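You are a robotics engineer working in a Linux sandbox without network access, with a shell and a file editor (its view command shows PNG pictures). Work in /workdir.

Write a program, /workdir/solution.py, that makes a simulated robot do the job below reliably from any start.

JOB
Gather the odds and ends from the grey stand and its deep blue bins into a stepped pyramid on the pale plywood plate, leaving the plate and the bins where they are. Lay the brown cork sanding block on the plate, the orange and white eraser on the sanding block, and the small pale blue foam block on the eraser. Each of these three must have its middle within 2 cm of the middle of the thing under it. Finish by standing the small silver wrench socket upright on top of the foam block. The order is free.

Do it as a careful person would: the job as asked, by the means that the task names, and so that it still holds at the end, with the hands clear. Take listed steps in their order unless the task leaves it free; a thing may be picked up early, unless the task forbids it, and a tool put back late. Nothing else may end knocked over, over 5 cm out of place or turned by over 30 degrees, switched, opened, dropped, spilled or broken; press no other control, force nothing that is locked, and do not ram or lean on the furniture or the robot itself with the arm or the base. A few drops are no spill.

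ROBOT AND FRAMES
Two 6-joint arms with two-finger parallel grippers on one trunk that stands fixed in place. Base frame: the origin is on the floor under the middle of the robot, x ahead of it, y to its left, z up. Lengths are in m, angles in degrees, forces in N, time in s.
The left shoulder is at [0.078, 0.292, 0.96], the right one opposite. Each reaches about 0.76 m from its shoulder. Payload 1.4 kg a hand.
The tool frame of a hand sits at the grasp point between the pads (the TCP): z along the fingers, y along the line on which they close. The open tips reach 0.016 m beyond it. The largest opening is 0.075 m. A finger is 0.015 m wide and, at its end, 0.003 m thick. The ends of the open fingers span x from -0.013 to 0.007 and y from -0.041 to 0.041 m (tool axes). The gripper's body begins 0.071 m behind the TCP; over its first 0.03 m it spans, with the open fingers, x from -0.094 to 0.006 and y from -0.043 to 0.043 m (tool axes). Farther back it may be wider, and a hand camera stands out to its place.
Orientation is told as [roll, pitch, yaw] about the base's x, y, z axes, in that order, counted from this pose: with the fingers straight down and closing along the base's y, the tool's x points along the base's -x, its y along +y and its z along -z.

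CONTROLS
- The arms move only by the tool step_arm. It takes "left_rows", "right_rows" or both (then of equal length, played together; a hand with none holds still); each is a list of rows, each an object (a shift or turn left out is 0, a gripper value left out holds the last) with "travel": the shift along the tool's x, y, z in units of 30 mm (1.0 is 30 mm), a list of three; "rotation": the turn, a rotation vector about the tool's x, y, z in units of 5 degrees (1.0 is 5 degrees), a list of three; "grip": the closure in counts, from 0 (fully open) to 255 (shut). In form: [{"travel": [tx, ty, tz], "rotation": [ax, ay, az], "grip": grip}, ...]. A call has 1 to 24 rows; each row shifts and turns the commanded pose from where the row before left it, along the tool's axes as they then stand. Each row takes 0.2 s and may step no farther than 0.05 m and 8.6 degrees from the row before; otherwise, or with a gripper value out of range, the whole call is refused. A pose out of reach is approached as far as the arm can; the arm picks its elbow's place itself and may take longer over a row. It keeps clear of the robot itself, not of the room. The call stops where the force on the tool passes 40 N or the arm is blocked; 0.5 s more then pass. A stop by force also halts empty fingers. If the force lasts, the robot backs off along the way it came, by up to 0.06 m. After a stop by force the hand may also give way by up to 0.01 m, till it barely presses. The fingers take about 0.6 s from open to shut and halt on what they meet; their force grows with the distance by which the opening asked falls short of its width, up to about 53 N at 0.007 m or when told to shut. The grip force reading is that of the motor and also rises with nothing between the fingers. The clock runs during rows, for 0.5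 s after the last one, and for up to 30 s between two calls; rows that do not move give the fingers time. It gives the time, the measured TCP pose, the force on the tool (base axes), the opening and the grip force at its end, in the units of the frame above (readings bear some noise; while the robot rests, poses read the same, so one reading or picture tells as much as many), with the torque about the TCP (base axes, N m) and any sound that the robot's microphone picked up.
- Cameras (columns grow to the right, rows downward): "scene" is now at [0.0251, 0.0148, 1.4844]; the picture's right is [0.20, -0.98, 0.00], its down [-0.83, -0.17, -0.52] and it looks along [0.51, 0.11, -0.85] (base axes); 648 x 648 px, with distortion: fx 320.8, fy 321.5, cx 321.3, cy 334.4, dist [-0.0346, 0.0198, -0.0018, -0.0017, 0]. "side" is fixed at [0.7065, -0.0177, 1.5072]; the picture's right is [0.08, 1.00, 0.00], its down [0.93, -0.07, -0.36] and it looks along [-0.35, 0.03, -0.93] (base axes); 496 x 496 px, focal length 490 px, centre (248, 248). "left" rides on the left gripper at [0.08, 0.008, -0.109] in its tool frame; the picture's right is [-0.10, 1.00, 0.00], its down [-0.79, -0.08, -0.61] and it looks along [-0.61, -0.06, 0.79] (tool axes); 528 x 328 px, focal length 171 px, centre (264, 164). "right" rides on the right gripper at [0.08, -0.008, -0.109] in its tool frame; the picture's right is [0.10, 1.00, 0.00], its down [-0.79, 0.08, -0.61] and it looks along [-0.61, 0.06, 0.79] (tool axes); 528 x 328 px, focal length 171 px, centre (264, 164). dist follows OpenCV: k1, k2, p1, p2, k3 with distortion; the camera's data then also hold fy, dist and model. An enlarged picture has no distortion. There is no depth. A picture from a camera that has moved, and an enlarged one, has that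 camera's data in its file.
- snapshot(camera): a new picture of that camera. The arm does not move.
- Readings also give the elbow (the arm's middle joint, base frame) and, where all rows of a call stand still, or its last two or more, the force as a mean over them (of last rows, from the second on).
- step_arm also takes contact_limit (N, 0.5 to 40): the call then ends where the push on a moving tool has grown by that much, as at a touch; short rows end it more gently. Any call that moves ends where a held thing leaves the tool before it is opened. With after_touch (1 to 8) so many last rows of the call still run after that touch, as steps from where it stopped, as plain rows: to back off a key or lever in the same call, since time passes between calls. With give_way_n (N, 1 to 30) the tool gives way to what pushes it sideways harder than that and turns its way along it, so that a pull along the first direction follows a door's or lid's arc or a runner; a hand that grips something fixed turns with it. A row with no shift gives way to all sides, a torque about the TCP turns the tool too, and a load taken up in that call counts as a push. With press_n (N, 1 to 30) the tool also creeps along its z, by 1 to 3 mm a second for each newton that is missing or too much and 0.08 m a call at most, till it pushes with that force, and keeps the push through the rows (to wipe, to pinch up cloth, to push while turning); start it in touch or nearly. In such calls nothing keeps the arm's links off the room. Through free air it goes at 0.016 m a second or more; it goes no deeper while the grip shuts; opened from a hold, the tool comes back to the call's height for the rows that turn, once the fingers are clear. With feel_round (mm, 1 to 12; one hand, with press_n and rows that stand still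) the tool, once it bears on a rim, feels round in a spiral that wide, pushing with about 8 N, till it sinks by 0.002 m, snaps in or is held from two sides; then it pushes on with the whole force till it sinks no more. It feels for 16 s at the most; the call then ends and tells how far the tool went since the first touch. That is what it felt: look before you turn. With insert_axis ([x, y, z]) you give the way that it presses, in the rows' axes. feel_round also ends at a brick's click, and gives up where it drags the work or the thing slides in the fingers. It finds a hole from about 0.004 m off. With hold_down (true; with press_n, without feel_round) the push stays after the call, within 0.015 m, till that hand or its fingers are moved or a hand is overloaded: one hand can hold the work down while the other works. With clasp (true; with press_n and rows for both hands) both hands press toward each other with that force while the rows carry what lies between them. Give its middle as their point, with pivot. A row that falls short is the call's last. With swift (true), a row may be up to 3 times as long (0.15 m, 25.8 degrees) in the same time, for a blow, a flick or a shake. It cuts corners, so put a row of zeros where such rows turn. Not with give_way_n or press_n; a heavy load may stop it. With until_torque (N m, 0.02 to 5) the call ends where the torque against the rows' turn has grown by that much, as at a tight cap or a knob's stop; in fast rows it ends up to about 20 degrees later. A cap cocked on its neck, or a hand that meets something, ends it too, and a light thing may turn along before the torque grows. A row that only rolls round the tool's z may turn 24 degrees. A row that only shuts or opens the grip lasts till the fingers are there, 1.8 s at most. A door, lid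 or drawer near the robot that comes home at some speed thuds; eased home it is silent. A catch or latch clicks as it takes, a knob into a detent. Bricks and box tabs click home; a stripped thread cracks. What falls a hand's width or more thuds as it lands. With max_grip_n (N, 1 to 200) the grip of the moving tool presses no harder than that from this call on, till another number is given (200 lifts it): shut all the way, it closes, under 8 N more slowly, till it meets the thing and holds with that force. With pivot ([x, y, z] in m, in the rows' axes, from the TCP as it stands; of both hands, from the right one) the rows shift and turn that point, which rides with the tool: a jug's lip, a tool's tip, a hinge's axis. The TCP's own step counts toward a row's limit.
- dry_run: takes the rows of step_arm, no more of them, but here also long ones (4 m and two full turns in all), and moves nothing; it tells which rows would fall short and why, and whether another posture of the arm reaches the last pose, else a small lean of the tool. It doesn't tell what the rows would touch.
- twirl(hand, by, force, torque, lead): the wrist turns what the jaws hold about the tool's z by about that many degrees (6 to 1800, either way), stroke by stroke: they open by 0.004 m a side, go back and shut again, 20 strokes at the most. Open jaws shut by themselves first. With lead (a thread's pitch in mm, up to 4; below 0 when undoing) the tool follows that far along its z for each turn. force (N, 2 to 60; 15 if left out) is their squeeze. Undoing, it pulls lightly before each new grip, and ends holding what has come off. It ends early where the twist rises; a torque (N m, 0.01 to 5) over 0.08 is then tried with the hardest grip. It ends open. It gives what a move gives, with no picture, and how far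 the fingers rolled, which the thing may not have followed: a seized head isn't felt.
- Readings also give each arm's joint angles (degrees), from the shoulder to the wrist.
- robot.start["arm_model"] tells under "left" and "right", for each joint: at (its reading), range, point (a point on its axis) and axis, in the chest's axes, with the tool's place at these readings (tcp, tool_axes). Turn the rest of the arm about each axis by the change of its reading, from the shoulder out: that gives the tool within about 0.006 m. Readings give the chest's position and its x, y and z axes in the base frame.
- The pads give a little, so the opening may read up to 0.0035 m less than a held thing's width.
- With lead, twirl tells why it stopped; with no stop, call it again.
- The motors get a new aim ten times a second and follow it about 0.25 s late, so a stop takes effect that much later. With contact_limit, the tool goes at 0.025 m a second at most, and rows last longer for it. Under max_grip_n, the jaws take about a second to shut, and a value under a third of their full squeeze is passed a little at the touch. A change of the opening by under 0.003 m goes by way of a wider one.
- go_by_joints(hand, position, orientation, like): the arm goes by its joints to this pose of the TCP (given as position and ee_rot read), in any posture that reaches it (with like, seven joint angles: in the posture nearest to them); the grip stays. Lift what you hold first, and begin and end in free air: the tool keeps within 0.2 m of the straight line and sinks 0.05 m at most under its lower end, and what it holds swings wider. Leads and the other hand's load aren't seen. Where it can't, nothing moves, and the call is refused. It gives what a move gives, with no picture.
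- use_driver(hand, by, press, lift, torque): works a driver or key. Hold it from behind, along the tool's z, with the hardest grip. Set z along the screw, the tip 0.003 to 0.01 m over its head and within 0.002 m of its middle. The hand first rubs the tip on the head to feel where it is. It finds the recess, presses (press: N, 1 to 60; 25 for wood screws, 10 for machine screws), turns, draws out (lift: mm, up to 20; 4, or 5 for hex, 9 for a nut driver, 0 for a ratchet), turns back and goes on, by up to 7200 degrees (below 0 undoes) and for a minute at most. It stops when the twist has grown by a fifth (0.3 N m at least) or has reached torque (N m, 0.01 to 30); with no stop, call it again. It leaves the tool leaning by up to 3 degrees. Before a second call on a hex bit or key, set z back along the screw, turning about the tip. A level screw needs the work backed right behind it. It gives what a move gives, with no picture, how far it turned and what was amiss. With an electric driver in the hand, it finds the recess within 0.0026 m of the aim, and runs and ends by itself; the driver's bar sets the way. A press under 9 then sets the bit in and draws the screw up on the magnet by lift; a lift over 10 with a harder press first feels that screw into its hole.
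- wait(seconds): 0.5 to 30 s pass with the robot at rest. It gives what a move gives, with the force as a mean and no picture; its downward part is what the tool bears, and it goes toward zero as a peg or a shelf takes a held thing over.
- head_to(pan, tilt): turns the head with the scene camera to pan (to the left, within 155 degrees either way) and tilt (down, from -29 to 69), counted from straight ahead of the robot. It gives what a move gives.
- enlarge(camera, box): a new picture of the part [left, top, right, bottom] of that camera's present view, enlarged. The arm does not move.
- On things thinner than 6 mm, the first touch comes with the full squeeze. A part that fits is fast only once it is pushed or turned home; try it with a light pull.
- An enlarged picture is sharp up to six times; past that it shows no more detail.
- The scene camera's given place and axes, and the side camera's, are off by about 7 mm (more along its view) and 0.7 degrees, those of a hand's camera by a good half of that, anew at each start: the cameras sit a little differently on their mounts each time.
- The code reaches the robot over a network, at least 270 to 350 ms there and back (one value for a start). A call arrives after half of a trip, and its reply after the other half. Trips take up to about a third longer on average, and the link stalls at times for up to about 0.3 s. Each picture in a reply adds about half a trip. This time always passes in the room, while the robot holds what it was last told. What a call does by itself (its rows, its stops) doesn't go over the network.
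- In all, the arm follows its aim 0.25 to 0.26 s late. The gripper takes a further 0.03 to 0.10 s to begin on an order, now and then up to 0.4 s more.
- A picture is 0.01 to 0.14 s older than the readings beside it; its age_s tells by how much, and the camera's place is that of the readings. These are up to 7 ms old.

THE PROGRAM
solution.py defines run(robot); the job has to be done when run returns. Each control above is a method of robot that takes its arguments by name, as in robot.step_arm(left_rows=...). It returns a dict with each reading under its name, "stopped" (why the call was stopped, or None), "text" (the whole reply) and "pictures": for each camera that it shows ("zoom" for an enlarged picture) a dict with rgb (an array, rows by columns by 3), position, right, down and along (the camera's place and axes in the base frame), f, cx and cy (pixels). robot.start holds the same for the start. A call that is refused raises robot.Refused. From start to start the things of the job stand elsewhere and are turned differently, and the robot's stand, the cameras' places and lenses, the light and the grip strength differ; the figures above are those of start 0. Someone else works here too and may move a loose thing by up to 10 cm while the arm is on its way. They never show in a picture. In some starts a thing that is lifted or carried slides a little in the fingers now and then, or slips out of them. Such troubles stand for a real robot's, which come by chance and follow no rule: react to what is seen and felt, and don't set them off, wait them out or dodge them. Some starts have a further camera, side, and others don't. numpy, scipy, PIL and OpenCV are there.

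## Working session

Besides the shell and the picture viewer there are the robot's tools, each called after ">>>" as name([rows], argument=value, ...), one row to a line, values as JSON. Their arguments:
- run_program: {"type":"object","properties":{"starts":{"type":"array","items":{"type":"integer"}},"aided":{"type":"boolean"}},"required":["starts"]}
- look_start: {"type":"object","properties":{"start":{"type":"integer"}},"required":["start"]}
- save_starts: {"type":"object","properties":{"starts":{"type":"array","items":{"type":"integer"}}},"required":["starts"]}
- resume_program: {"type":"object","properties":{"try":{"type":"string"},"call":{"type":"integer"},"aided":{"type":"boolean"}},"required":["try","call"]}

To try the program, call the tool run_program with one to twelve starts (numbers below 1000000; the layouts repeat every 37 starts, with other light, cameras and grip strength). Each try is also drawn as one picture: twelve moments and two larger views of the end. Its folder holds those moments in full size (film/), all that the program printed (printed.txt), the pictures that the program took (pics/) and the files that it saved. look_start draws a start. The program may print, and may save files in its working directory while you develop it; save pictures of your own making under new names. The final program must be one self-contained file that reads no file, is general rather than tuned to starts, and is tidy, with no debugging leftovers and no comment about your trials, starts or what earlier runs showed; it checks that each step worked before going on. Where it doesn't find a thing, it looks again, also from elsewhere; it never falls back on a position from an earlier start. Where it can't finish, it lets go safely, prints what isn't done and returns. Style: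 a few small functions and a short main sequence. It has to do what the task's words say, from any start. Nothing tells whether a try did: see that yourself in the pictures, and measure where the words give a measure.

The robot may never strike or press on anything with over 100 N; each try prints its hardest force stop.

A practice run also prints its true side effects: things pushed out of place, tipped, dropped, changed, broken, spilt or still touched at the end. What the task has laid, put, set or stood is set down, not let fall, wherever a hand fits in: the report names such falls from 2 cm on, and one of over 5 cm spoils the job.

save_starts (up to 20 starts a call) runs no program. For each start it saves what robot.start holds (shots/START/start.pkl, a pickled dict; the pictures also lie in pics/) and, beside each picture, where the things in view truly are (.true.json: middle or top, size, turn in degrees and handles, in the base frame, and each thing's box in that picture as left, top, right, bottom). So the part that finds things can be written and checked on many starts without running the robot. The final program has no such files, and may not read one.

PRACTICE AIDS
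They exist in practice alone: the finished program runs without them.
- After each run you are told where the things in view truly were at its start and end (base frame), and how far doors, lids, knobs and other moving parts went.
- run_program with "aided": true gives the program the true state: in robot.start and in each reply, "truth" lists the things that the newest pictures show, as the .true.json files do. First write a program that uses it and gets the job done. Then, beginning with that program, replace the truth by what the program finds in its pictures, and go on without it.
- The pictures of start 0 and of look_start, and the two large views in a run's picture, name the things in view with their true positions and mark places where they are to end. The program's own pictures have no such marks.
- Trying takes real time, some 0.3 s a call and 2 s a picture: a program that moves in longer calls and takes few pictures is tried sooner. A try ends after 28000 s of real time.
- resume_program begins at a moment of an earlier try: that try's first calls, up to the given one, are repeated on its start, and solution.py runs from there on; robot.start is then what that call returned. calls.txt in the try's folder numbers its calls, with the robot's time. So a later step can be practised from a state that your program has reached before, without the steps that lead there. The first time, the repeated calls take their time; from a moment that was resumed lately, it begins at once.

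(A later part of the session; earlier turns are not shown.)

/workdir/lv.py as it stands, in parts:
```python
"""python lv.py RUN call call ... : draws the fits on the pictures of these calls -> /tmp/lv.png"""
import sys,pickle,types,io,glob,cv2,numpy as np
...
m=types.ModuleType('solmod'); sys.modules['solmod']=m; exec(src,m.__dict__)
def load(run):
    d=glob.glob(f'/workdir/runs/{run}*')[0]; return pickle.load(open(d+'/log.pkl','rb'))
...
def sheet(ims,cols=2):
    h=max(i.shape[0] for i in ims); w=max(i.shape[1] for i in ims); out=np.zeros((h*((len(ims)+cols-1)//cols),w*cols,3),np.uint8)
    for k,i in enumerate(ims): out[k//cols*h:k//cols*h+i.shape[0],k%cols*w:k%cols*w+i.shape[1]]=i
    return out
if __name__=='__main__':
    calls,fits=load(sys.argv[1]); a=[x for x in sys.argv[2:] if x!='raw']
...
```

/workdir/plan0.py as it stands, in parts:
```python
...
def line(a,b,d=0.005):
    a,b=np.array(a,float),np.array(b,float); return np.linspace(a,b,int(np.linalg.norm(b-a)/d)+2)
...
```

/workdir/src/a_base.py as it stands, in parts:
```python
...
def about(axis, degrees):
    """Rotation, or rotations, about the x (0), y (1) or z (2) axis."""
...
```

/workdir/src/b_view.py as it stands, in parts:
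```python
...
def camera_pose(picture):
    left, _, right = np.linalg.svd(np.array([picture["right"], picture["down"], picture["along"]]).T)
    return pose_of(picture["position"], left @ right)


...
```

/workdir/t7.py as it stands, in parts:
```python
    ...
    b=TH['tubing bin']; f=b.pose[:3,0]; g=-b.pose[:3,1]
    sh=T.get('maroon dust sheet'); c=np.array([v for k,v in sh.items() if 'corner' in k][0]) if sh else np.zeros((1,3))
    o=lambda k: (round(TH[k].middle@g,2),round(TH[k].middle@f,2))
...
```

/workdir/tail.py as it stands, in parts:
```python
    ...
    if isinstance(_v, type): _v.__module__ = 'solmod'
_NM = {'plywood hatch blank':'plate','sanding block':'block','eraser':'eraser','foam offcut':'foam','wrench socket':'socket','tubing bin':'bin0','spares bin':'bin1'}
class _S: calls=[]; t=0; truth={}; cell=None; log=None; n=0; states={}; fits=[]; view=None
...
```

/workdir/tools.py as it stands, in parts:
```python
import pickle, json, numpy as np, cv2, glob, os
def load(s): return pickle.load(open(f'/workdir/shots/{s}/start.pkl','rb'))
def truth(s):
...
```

View /tmp/all0.png

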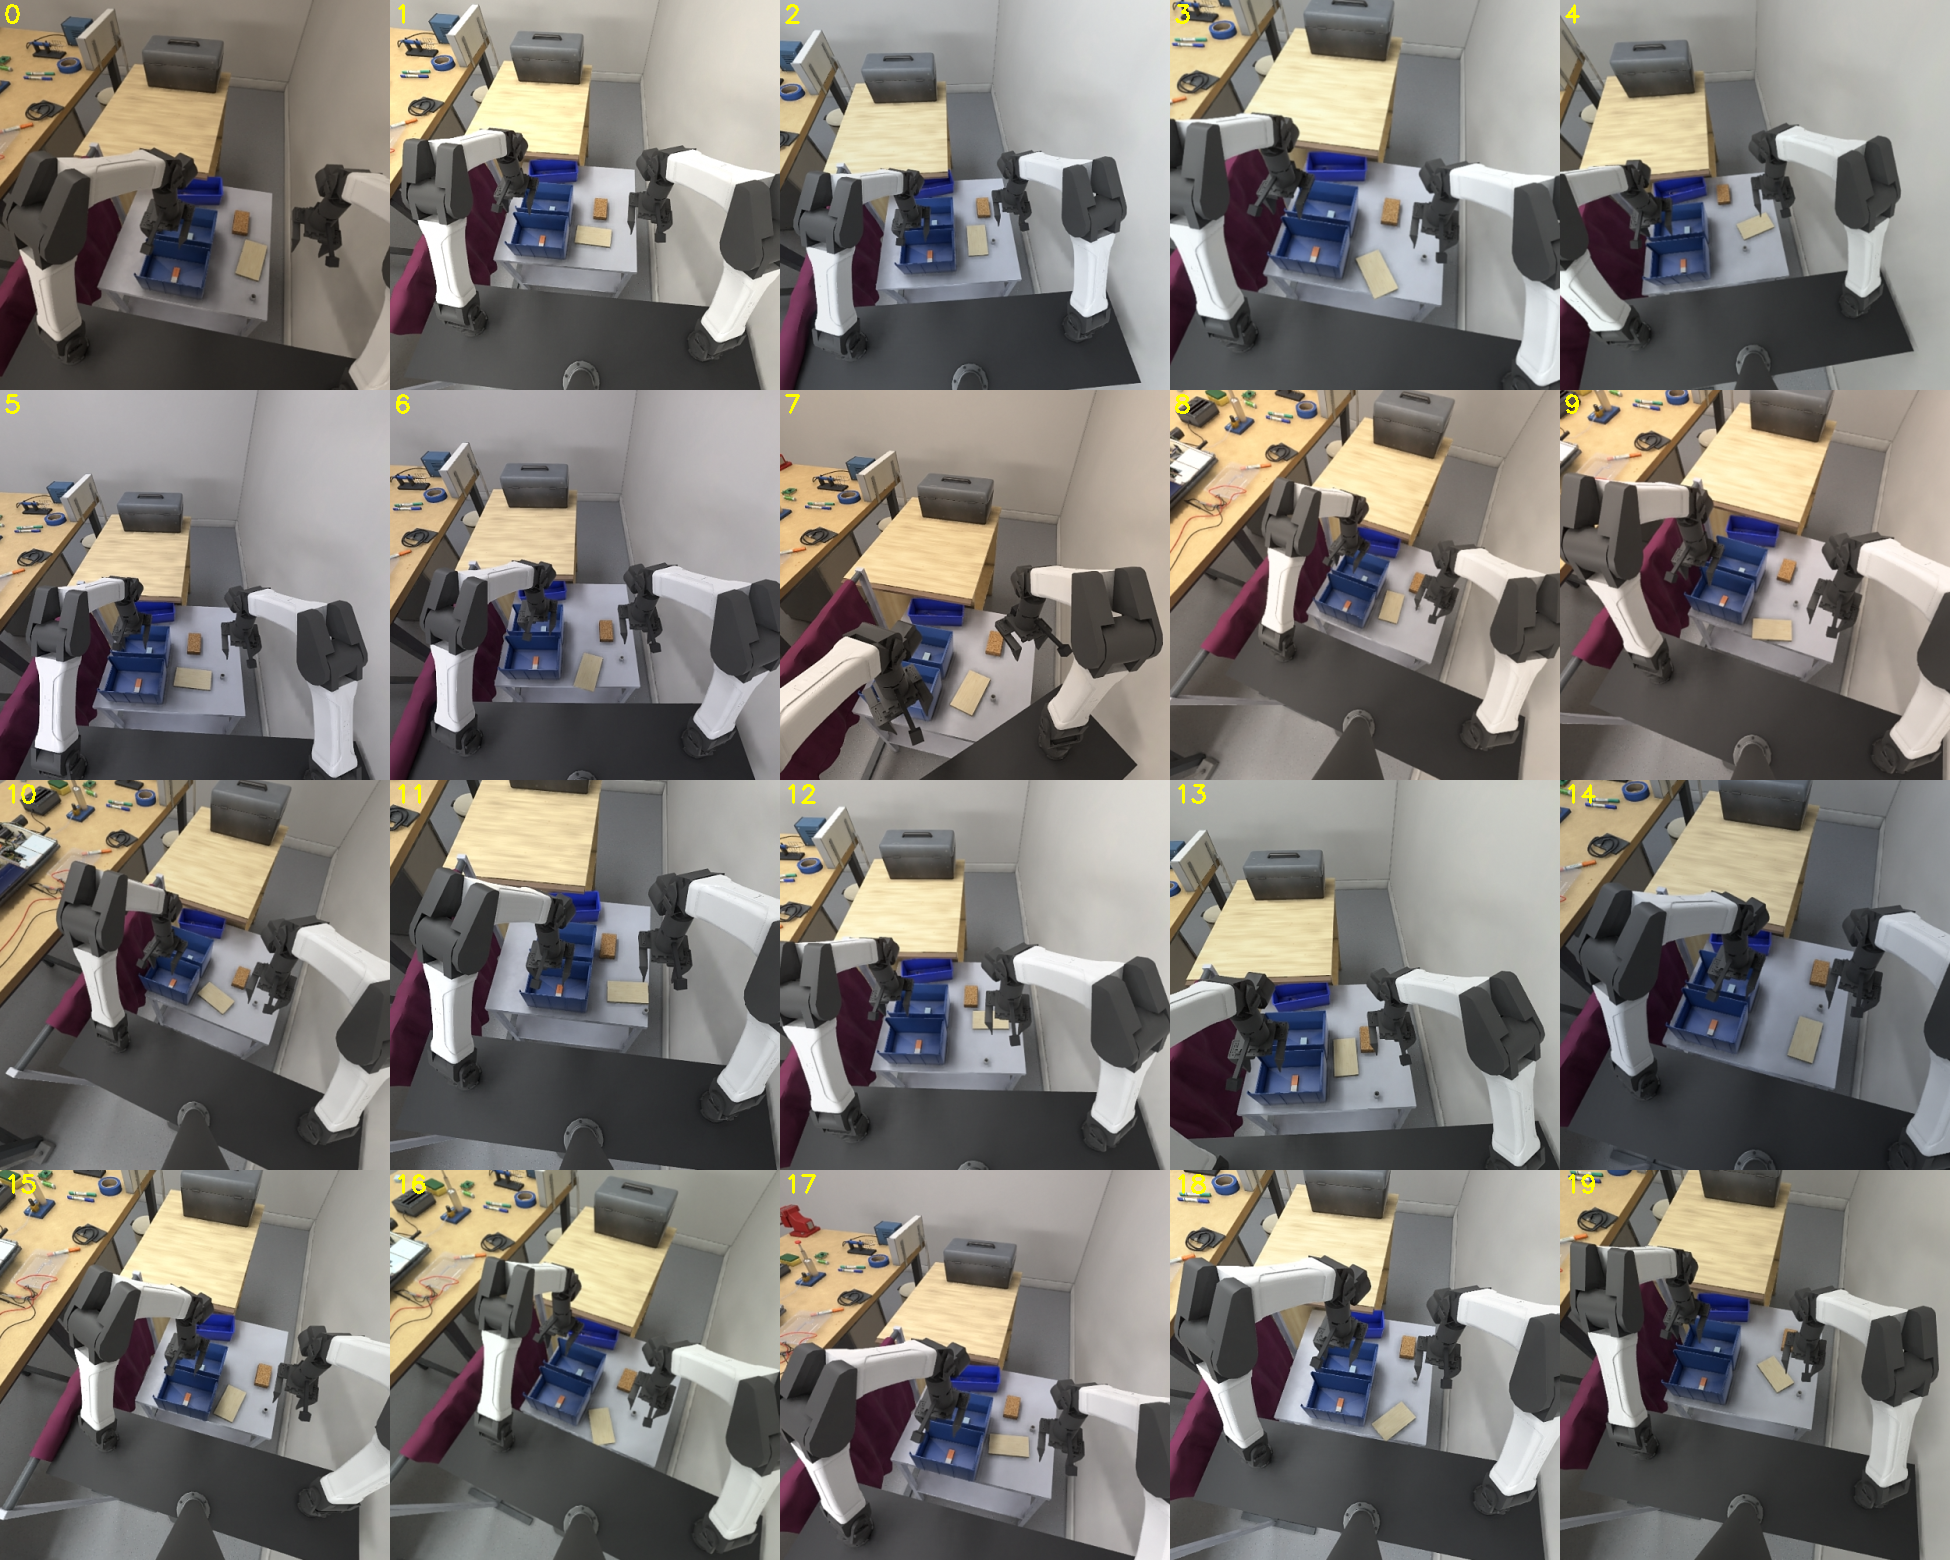

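View /tmp/all1.png

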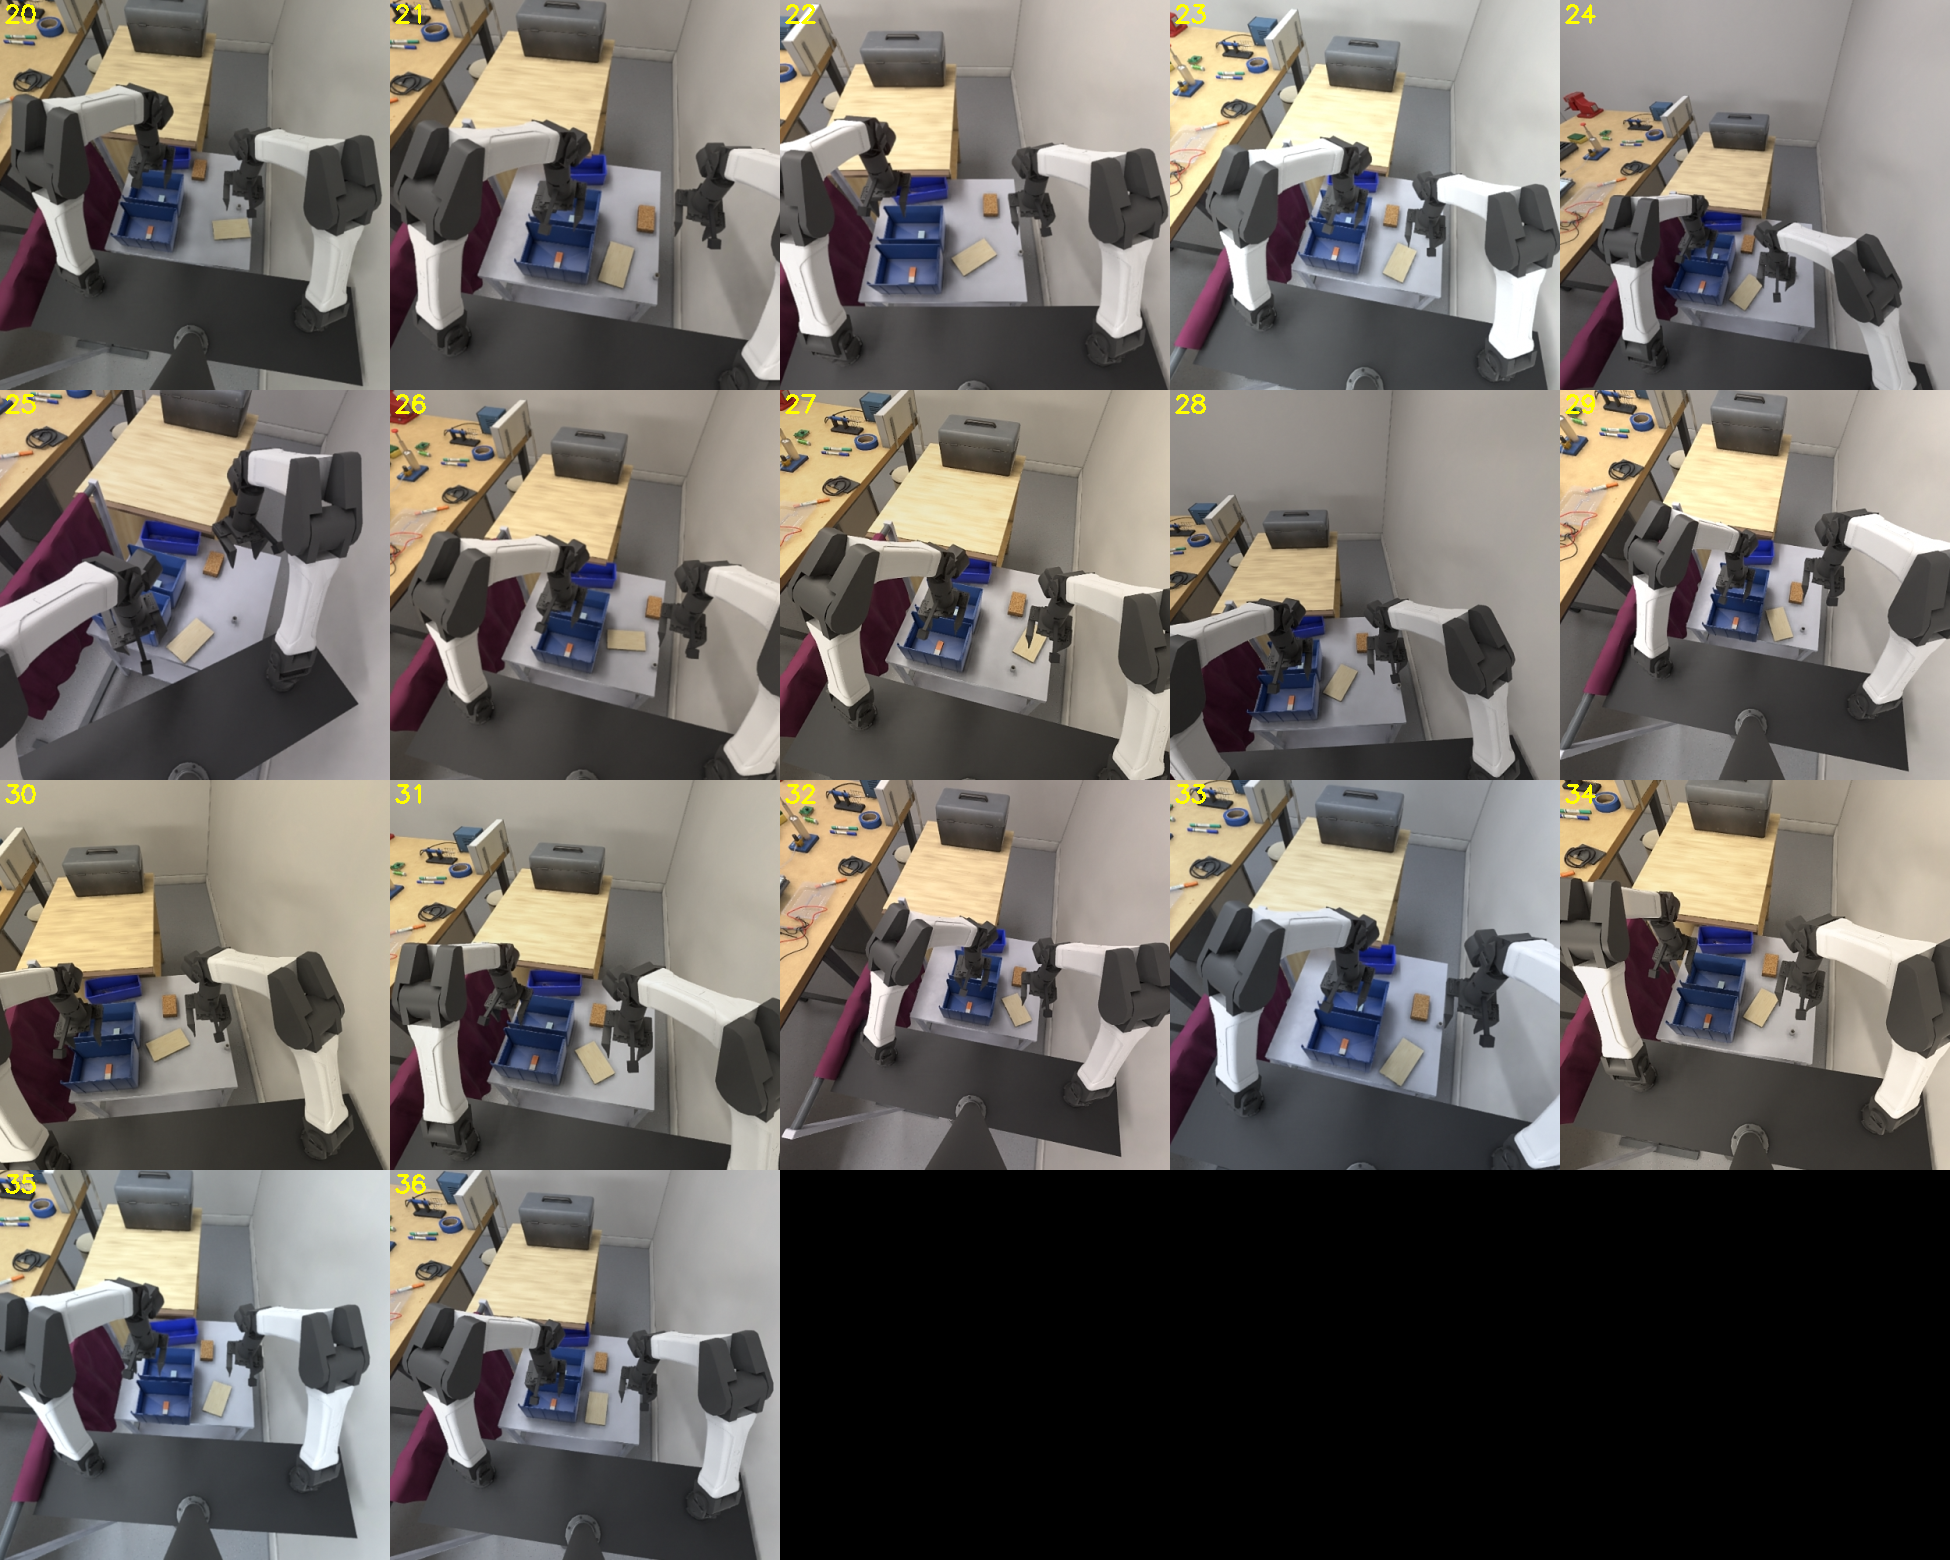

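```bash
cd /workdir; cat > room1.py <<'E'
import sys,json,glob,pickle,cv2,numpy as np
from lv import m,sheet
def shot(s,cam='scene'):
    st=pickle.load(open(f'shots/{s}/start.pkl','rb')); p=st['pictures'].get(cam)
    tr={t['name']:t for t in json.load(open(glob.glob(f'shots/{s}/pics/*{cam}.true.json')[0]))['things']} if p else None
    j=json.load(open(glob.glob(f'shots/{s}/pics/*{cam}.json')[0])) if p else None
    return p,tr,j
def proj(p,P):
    C=m.camera_pose(p); L=(P-C[:3,3])@C[:3,:3]; x,y=L[...,0]/L[...,2],L[...,1]/L[...,2]
    k1,k2,p1,p2,k3=p.get('dist',[0]*5); r=x*x+y*y; d=1+k1*r+k2*r*r+k3*r**3
    return np.stack([(x*d+2*p1*x*y+p2*(r+2*x*x))*p['f']+p['cx']-.5,(y*d+p1*(r+2*y*y)+2*p2*x*y)*p.get('fy',p['f'])+p['cy']-.5],-1)
def rect(p,yaw,z,lo=(0.0,-.6),hi=(1.2,.7),res=.002):
    u,v=np.meshgrid(np.arange(hi[1],lo[1],-res),np.arange(hi[0],lo[0],-res)); P=np.stack([v,u,0*u+z],-1)@m.about(2,yaw).T
    im=cv2.remap(np.ascontiguousarray(p['rgb'][...,::-1]),np.float32(proj(p,P)),None,cv2.INTER_CUBIC)
    for x in np.arange(lo[0],hi[0],.1): cv2.putText(im,f'{x:.1f}',(0,int((hi[0]-x)/res)),0,.4,(0,255,255)); cv2.line(im,(0,int(round((hi[0]-x)/res))),(im.shape[1],int(round((hi[0]-x)/res))),(0,200,0),1)
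    for y in np.arange(lo[1],hi[1],.1): cv2.putText(im,f'{y:.1f}',(int((hi[1]-y)/res),12),0,.4,(0,255,255)); cv2.line(im,(int(round((hi[1]-y)/res)),0),(int(round((hi[1]-y)/res)),im.shape[0]),(0,200,0),1)
    return im
if __name__=='__main__':
    for s in range(37):
        p,tr,j=shot(s); yaw=tr['tubing bin']['yaw']; A=m.about(2,(yaw+90)%180-90)
        d=tr.get('maroon dust sheet')
        print(s,yaw,(np.array(tr['tubing bin']['centre'])@A)[:2].round(3),(np.array(tr['spares bin']['centre'])@A)[:2].round(3),(np.array(d['own_corners'])@A).round(3).tolist() if d else '', 'side' if shot(s,'side')[0] else '')
    ims=[]
    for s in (7,25,1):
        for cam in ('scene','side'):
            p,tr,j=shot(s,cam)
            if p: ims.append(rect(p,(shot(s)[1]['tubing bin']['yaw']+90)%180-90,.6))
    cv2.imwrite('/tmp/lv.png',sheet(ims,3)); print('ok')
E
python room1.py
```

```text
0 180.0 [0.387 0.151] [0.557 0.151] [[0.621, 0.532, 0.372], [-0.008, 0.516, 0.382], [-0.042, 0.474, 0.484], [0.616, 0.474, 0.492]] side
1 180.0 [0.437 0.227] [0.607 0.227] [[0.671, 0.532, 0.372], [0.042, 0.516, 0.382], [0.008, 0.474, 0.484], [0.666, 0.474, 0.492]] side
2 180.0 [0.417 0.15 ] [0.587 0.15 ] [[0.617, 0.488, 0.369], [-0.013, 0.471, 0.393], [-0.036, 0.441, 0.467], [0.619, 0.422, 0.493]] side
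3 180.0 [0.387 0.264] [0.557 0.264] [[0.621, 0.532, 0.372], [-0.008, 0.516, 0.382], [-0.042, 0.474, 0.484], [0.616, 0.474, 0.492]] side
4 180.0 [0.337 0.254] [0.507 0.254] [[0.571, 0.532, 0.372], [-0.058, 0.516, 0.382], [-0.092, 0.474, 0.484], [0.566, 0.474, 0.492]] side
5 180.0 [0.387 0.256] [0.557 0.256] [[0.621, 0.532, 0.372], [-0.008, 0.516, 0.382], [-0.042, 0.474, 0.484], [0.616, 0.474, 0.492]] side
6 180.0 [0.387 0.211] [0.557 0.211] [[0.616, 0.488, 0.369], [-0.011, 0.473, 0.392], [-0.036, 0.441, 0.468], [0.619, 0.422, 0.494]] side
7 135.0 [0.387 0.305] [0.557 0.305]  side
8 -180.0 [0.387 0.258] [0.557 0.258] [[0.621, 0.533, 0.372], [-0.008, 0.516, 0.382], [-0.043, 0.474, 0.484], [0.615, 0.474, 0.492]] side
9 180.0 [0.437 0.305] [0.607 0.305] [[0.671, 0.532, 0.372], [0.042, 0.516, 0.382], [0.008, 0.474, 0.484], [0.666, 0.474, 0.492]] side
10 180.0 [0.437 0.327] [0.607 0.327] [[0.671, 0.532, 0.372], [0.042, 0.516, 0.382], [0.008, 0.474, 0.484], [0.666, 0.474, 0.492]] side
11 180.0 [0.437 0.152] [0.607 0.152] [[0.671, 0.532, 0.372], [0.042, 0.516, 0.382], [0.008, 0.474, 0.484], [0.666, 0.474, 0.492]] side
12 180.0 [0.387 0.245] [0.557 0.245] [[0.621, 0.532, 0.372], [-0.008, 0.516, 0.382], [-0.042, 0.474, 0.484], [0.616, 0.474, 0.492]] side
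13 180.0 [0.387 0.236] [0.557 0.236] [[0.621, 0.532, 0.372], [-0.008, 0.516, 0.382], [-0.042, 0.474, 0.484], [0.616, 0.474, 0.492]] side
14 180.0 [0.337 0.266] [0.507 0.266] [[0.571, 0.532, 0.372], [-0.058, 0.516, 0.382], [-0.092, 0.474, 0.484], [0.566, 0.474, 0.492]] side
15 180.0 [0.355 0.15 ] [0.525 0.15 ] [[0.616, 0.487, 0.37], [-0.013, 0.471, 0.391], [-0.037, 0.44, 0.469], [0.619, 0.423, 0.493]] side
16 180.0 [0.337 0.275] [0.507 0.275] [[0.571, 0.532, 0.372], [-0.058, 0.516, 0.382], [-0.092, 0.474, 0.484], [0.566, 0.474, 0.492]] side
17 180.0 [0.4 0.2] [0.57 0.2 ] [[0.671, 0.532, 0.372], [0.042, 0.516, 0.382], [0.008, 0.474, 0.484], [0.666, 0.474, 0.492]] side
18 180.0 [0.337 0.169] [0.507 0.169] [[0.571, 0.532, 0.372], [-0.058, 0.516, 0.382], [-0.092, 0.474, 0.484], [0.566, 0.474, 0.492]] side
19 180.0 [0.387 0.284] [0.557 0.284] [[0.621, 0.532, 0.372], [-0.008, 0.516, 0.382], [-0.042, 0.474, 0.484], [0.616, 0.474, 0.492]] side
20 180.0 [0.337 0.247] [0.507 0.247] [[0.571, 0.532, 0.372], [-0.058, 0.516, 0.382], [-0.092, 0.474, 0.484], [0.566, 0.474, 0.492]] side
21 180.0 [0.387 0.158] [0.557 0.158] [[0.621, 0.532, 0.372], [-0.008, 0.516, 0.382], [-0.042, 0.474, 0.484], [0.616, 0.474, 0.492]] side
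22 180.0 [0.337 0.236] [0.507 0.236] [[0.571, 0.532, 0.372], [-0.058, 0.516, 0.382], [-0.092, 0.474, 0.484], [0.566, 0.474, 0.492]] side
23 180.0 [0.387 0.21 ] [0.557 0.21 ] [[0.617, 0.487, 0.369], [-0.011, 0.471, 0.393], [-0.036, 0.441, 0.468], [0.619, 0.422, 0.493]] side
24 180.0 [0.387 0.328] [0.557 0.328] [[0.621, 0.532, 0.372], [-0.008, 0.516, 0.382], [-0.042, 0.474, 0.484], [0.616, 0.474, 0.492]] side
25 135.0 [0.387 0.319] [0.556 0.319] [[0.621, 0.583, 0.372], [-0.008, 0.566, 0.382], [-0.042, 0.523, 0.484], [0.616, 0.524, 0.492]] side
26 180.0 [0.387 0.169] [0.557 0.169] [[0.621, 0.532, 0.372], [-0.008, 0.516, 0.382], [-0.042, 0.474, 0.484], [0.616, 0.474, 0.492]] side
27 180.0 [0.387 0.24 ] [0.557 0.24 ] [[0.621, 0.532, 0.372], [-0.008, 0.516, 0.382], [-0.042, 0.474, 0.484], [0.616, 0.474, 0.492]] side
28 180.0 [0.387 0.276] [0.557 0.276] [[0.621, 0.532, 0.372], [-0.008, 0.516, 0.382], [-0.042, 0.474, 0.484], [0.616, 0.474, 0.492]] side
29 180.0 [0.345 0.15 ] [0.515 0.15 ] [[0.616, 0.488, 0.369], [-0.014, 0.472, 0.393], [-0.037, 0.446, 0.468], [0.619, 0.422, 0.493]] side
30 180.0 [0.387 0.29 ] [0.557 0.29 ] [[0.621, 0.532, 0.372], [-0.008, 0.516, 0.382], [-0.042, 0.474, 0.484], [0.616, 0.474, 0.492]] side
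31 -180.0 [0.387 0.27 ] [0.557 0.27 ] [[0.621, 0.533, 0.372], [-0.008, 0.516, 0.382], [-0.043, 0.474, 0.484], [0.615, 0.474, 0.492]] side
32 180.0 [0.387 0.101] [0.557 0.101] [[0.617, 0.487, 0.37], [-0.012, 0.471, 0.391], [-0.035, 0.444, 0.469], [0.619, 0.422, 0.493]] side
33 180.0 [0.337 0.155] [0.507 0.155] [[0.571, 0.532, 0.372], [-0.058, 0.516, 0.382], [-0.092, 0.474, 0.484], [0.566, 0.474, 0.492]] side
34 180.0 [0.337 0.238] [0.507 0.238] [[0.571, 0.532, 0.372], [-0.058, 0.516, 0.382], [-0.092, 0.474, 0.484], [0.566, 0.474, 0.492]] side
35 180.0 [0.349 0.15 ] [0.519 0.15 ] [[0.617, 0.487, 0.37], [-0.012, 0.472, 0.391], [-0.035, 0.44, 0.469], [0.619, 0.423, 0.493]] side
36 180.0 [0.419 0.2  ] [0.589 0.2  ] [[0.621, 0.532, 0.372], [-0.008, 0.516, 0.382], [-0.042, 0.474, 0.484], [0.616, 0.474, 0.492]] side
ok
```

View /tmp/lv.png

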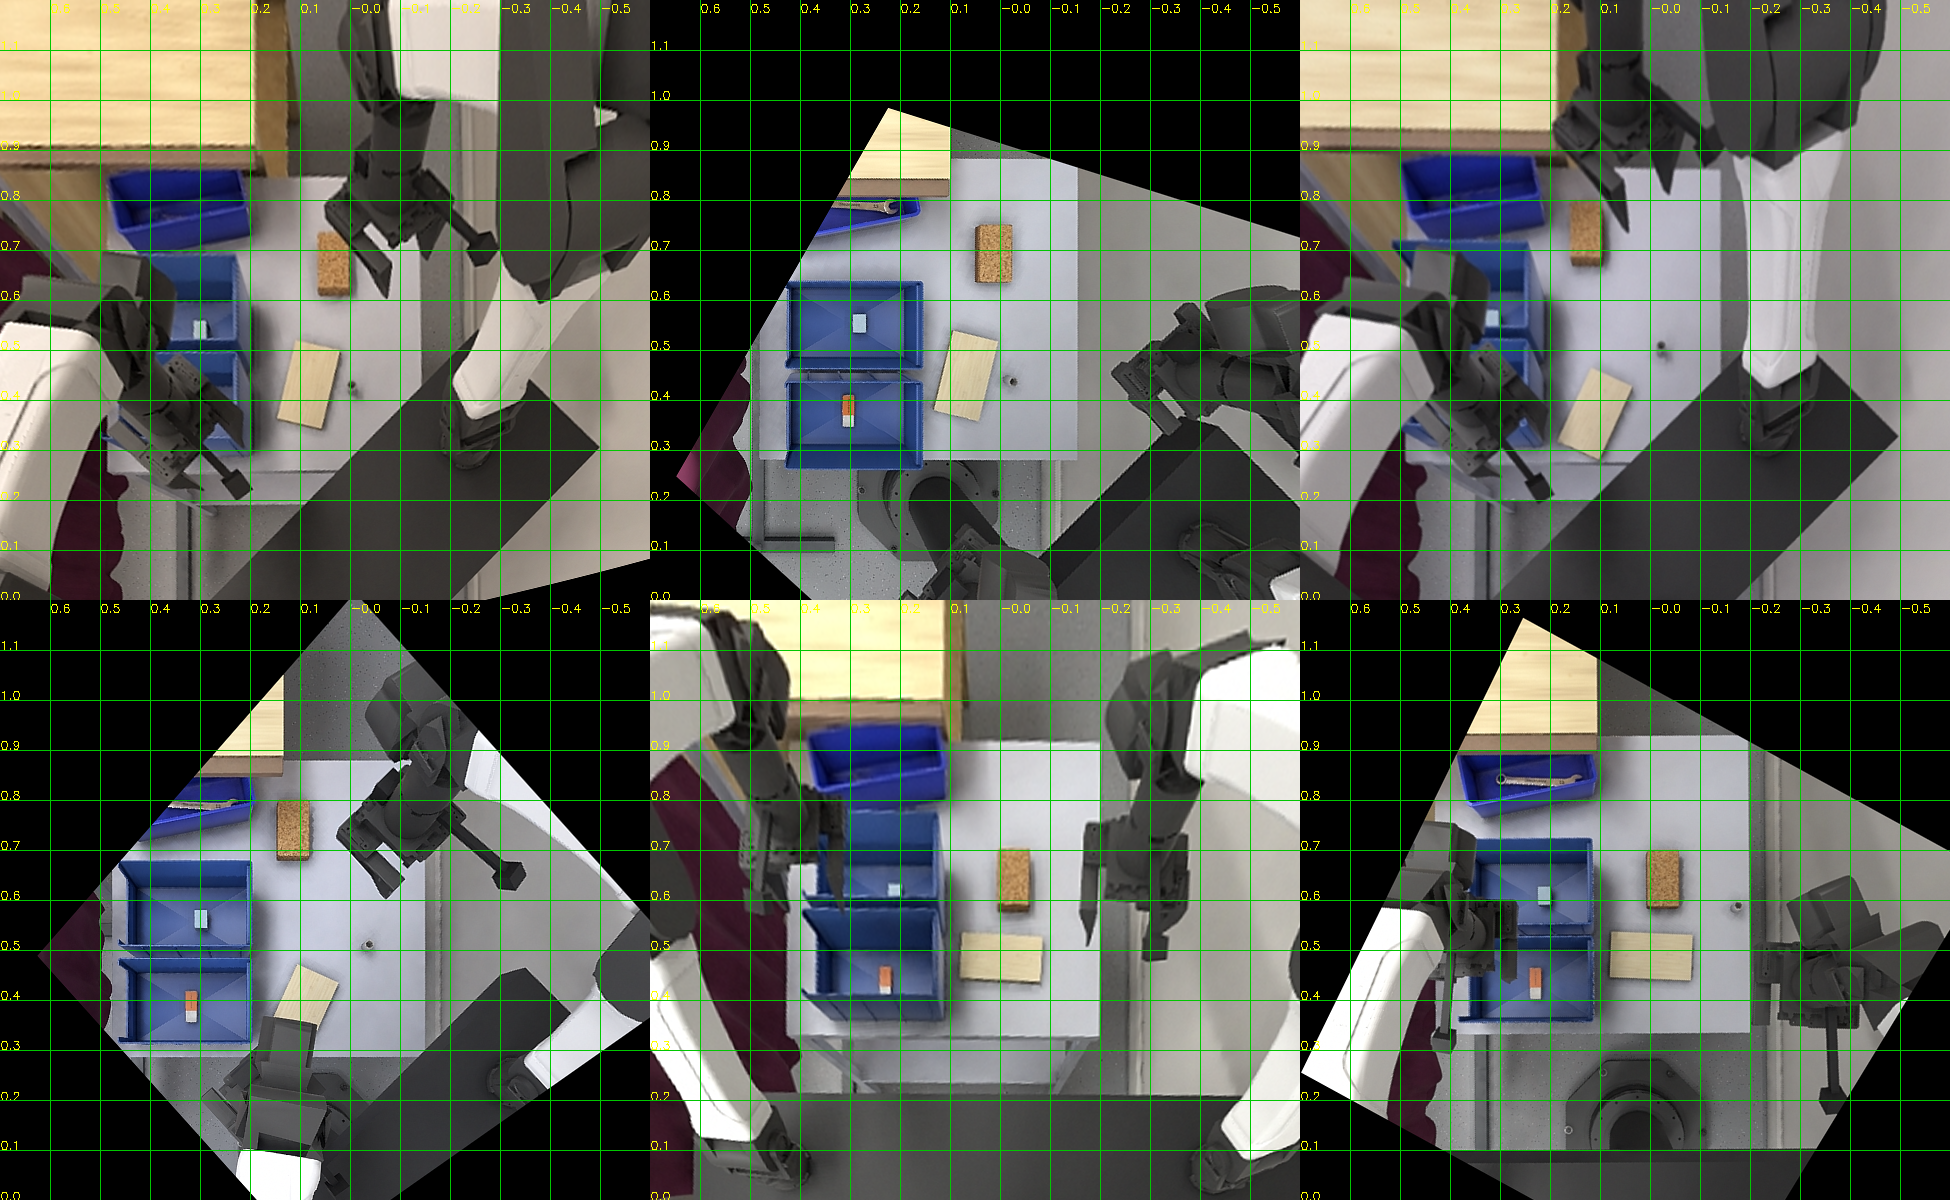

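```bash
cd /workdir; sed -n '/PICK eraser/,$p' runs/014_start19/trace.txt | head -75 | cut -c1-200; python - <<'E'
from lv import *
calls,_=load('014_start18'); print([k for k in calls[22][2] if not k.startswith(('left_','right_'))]); print([k for k in calls[22][2] if k.startswith('right')])
E
```

```text
[ 39  71.5] PICK eraser left 1.0 y-0 p12 r-0 to block
[ 40  80.8]     move r 501 miss [-1.4  0.4  3.2]
[ 41  82.2]     grip 0.0520 -> 0.0523 
[ 42  85.9]     move l 347 miss [-0.9  1.4 -1.6]
[ 43  85.9]   look l z0.732 jump [-0.9 -2.   0.3]  era:1.00/0.87/0 blo:0.96/0.70/1 pla:0.99/0.63/0 soc:0.63/0.64/0 bin:0.91/0.55/2
[ 43  85.9]  plan 1.0 w52 y-0 p12 r0 [25.9 -0.  13.8]
[ 44  89.1]     move l 48 miss [-1.4 -0.4 -0.2]
[ 45  89.1]   look l z0.684 jump [ 0.  -0.5 -0.1]  bin:0.83/0.60/1
[ 46  91.2]    TRUTH moved eraser [ 18. -62.   0.] tilt 0
[ 46  91.2]     move l 40 miss [ 1.6  0.1 -0.9]
[ 47  91.2]   look l z0.643 jump [ 0.8 -0.3 -0.5]  bin:0.69/0.47/1
[ 48  93.4]     move l 19 miss [ 0.9  0.1 -0. ]
[ 49  93.4]   look l z0.624 jump [ 0.5 -0.1 -0.2]  bin:0.63/0.43/0
[ 50  97.4]     grip 0.0000 -> 0.0002 [-17.2  65.2   0.4]
[ 50  97.4] TROUBLE the eraser is not between the fingers
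[ 51  98.9]     grip 0.0450 -> 0.0450 
[ 52 100.7]     move l 45 miss [-2.3  0.4 -1. ]
[ 52 100.7] INSPECT [388.2 288.6 662.6] ['eraser']
[ 53 102.1]     move l 10 miss [-0.   0.6 -0.6]
[ 54 104.4]     move l 136 miss [-0.1 -0.2  2. ]
[ 55 104.4]   look l z0.792 jump [-2.1  0.4  1.6]  foa:0.99/0.54/1 blo:1.00/0.69/1 pla:1.00/0.64/1 soc:0.74/0.43/0 bin:0.81/0.78/2
[ 56 104.4]   locate eraser True era:0.97/0.67/0 [403.7 224.9 610. ] yaw179 [-1.3  2.9  0. ] 180.0
[ 56 104.4] PICK eraser left 5.0 y-1 p16 r-3 to block
[ 57 117.2]     grip 0.0360 -> 0.0362 
[ 58 119.3]     move l 84 miss [ 2.4 -1.6  0.7]
[ 59 119.3]   look l z0.755 jump [-0.1 -2.1  0.6]  era:0.99/0.79/0 blo:0.99/0.69/0 pla:0.98/0.64/1 soc:0.68/0.63/1 bin:0.80/0.52/3
[ 60 127.3]     move l 52 miss [-0.5  1.5  0. ]
[ 61 127.3]   look l z0.704 jump [0.  1.2 0.6]  era:1.00/0.87/1 blo:0.99/0.71/1 pla:0.99/0.64/0 soc:0.63/0.65/0 bin:0.87/0.49/2
[ 61 127.3]  plan 4.5 w36 y-1 p12 r-6 [30.9 -1.2 13.7]
[ 62 135.7]     move l 20 miss [-0.1  0.3 -0.1]
[ 63 135.7]   look l z0.684 jump [-1.3 -0.8  0.6]  blo:0.99/0.71/3 pla:1.00/0.63/0 soc:0.58/0.65/1 bin:0.92/0.56/1
[ 64 138.0]     move l 40 miss [ 0.6 -0.1  0.3]
[ 65 138.0]   look l z0.644 jump [ 0.1 -0.2 -0.7]  soc:0.50/0.62/0 bin:0.81/0.45/1
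[ 66 140.2]     move l 21 miss [ 0.6 -0.4 -0.2]
[ 67 140.2]   look l z0.624 jump [ 0.3 -0.   0.4]  soc:0.50/0.64/0 bin:0.87/0.45/0
[ 68 142.7]     grip 0.0000 -> 0.0212 [-1.4  1.5  0.1]
[ 69 145.2]    STOPPED stopped in row 7 (left hand): the held thing left the tool; the commanded pose is now the measured one
[ 69 145.2]     move l 80 miss [-2.1 -0.9 -0.6]
[ 69 145.2] TROUBLE the left arm stopped: stopped in row 7 (left hand): the held thing left the tool; the commanded pose is now the measured one
[ 70 146.9]     grip 0.0450 -> 0.0447 
[ 71 148.8]     move l 55 miss [0.4 0.2 0.2]
[ 71 148.8] INSPECT [387.7 288.3 662.7] ['eraser']
[ 72 150.7]     move l 96 miss [-0.5  0.   0.8]
[ 73 150.7]   look l z0.791 jump [-1.6  0.7  0.9]  foa:0.98/0.52/1 blo:1.00/0.69/0 pla:1.00/0.65/0 soc:0.75/0.47/1 bin:0.81/0.77/2
[ 74 150.7]   locate eraser True era:0.98/0.76/0 [394.8 218.9 610. ] yaw173 [-1.2  2.9 -0. ] 174.0
[ 74 150.7] PICK eraser left 4.0 y1 p12 r-9 to block
[ 75 160.6]     grip 0.0360 -> 0.0356 
[ 76 162.6]     move l 88 miss [ 1.9 -0.1 -0.9]
[ 77 162.6]   look l z0.759 jump [-0.1 -2.6 -1.5]  era:0.97/0.81/1 blo:0.99/0.69/0 pla:0.98/0.64/1 soc:0.63/0.66/1 bin:0.82/0.60/3
[ 78 169.9]     move l 57 miss [-1.7  0.9 -0.6]
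[ 79 169.9]   look l z0.703 jump [-1.3  0.4  2. ]  blo:0.99/0.71/0 pla:0.98/0.64/0 soc:0.53/0.66/0 bin:0.92/0.58/5
[ 79 169.9]  plan 3.6 w36 y-3 p12 r-9 [26.  -1.4 14.3]
[ 80 177.5]     move l 17 miss [ 0.6 -0.1 -0.4]
[ 81 177.5]   look l z0.684 jump [0.1 0.5 0.5]  blo:1.00/0.71/0 soc:0.50/0.65/0 bin:0.95/0.64/2
[ 82 179.7]     move l 40 miss [-0.1 -0.4  0.1]
[ 83 179.7]   look l z0.644 jump [ 0.7 -0.2 -0.4]  soc:0.50/0.63/0 bin:0.81/0.43/1
[ 84 181.9]     move l 21 miss [0.  0.1 0.2]
[ 85 181.9]   look l z0.624 jump [0.4 0.5 0.3]  soc:0.50/0.56/1 bin:0.85/0.40/0
[ 86 184.6]     grip 0.0000 -> 0.0218 [-2.5  1.8 -0.2]
[ 87 186.8]     move l 75 miss [ 1.5 -1.8  1.2]
[ 87 186.8] PLACE eraser
[ 88 190.9]     move l 265 miss [ 0.9 -1.6  0.6]
[ 89 190.9]   look l z0.708 jump [ 3.3 -0.1 -1.4] held [0. 0.] 0.0 era:0.00/0.00/0 era:0.00/0.00/0 era:0.00/0.00/0 blo:1.00/0.67/0 soc:0.78/0.58/1 pla:1.00/0.66/1 bin:0.41/0.57/2 bin:0.91/0.56/2
[ 90 192.8]     move l 4 miss [-1.5  1.4 -1. ]
[ 91 194.5]     move l 34 miss [ 0.2 -1.2  0. ]
[ 92 194.5]   look l z0.672 jump [ 0.8 -0.2  0.5] held [0. 0.] 0.0 era:0.00/0.00/0 era:0.00/0.00/0 era:0.00/0.00/0 soc:0.87/0.56/1 blo:1.00/0.67/1 pla:1.00/0.49/1 bin:0.82/0.55/1
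[ 93 196.8]     move l 11 miss [ 3.7 -2.4  5.6]
[ 94 198.7]     grip 0.0518 -> 0.0521 [-0.6  0.7  2.4]
[ 95 200.8]     move l 50 miss [-0.9  1.  -3.2]
[ 96 200.8]   look l z0.711 jump [0.9 0.5 0.4]  era:0.81/0.69/0 soc:0.79/0.58/2 blo:1.00/0.63/1 pla:1.00/0.59/1 bin:0.41/0.55/2 bin:0.91/0.57/1
[ 96 200.8] PLACED eraser believed [ 3.4 -3.4 21.3] true [ 3. -3. 21.]
[ 96 200.8] PICK foam left 1.8 y95 p-16 r3 to eraser
[ 97 205.4]     grip 0.0490 -> 0.0491 
[ 98 209.4]     move l 301 miss [0.8 2.6 1.1]
[ 99 209.4]   look l z0.770 jump [-1.1  0.2  1.8]  foa:0.97/0.48/3 bin:0.72/0.75/6 bin:0.98/0.67/2
['stopped', 'text', 't', 'right hand out of reach, approached as far as the arm can', "right joints allow a turn about the tool's z of", 'chest position', 'chest axes', 'head pan, tilt', 'truth', 'pictures']
['right_position', 'right_ee_rot', 'right_contact_force', 'right_wrist_torque', 'right_grip_width', 'right_finger_force', 'right_joint angles', 'right_elbow', 'right hand out of reach, approached as far as the arm can', "right joints allow a turn about the tool's z of"]
```

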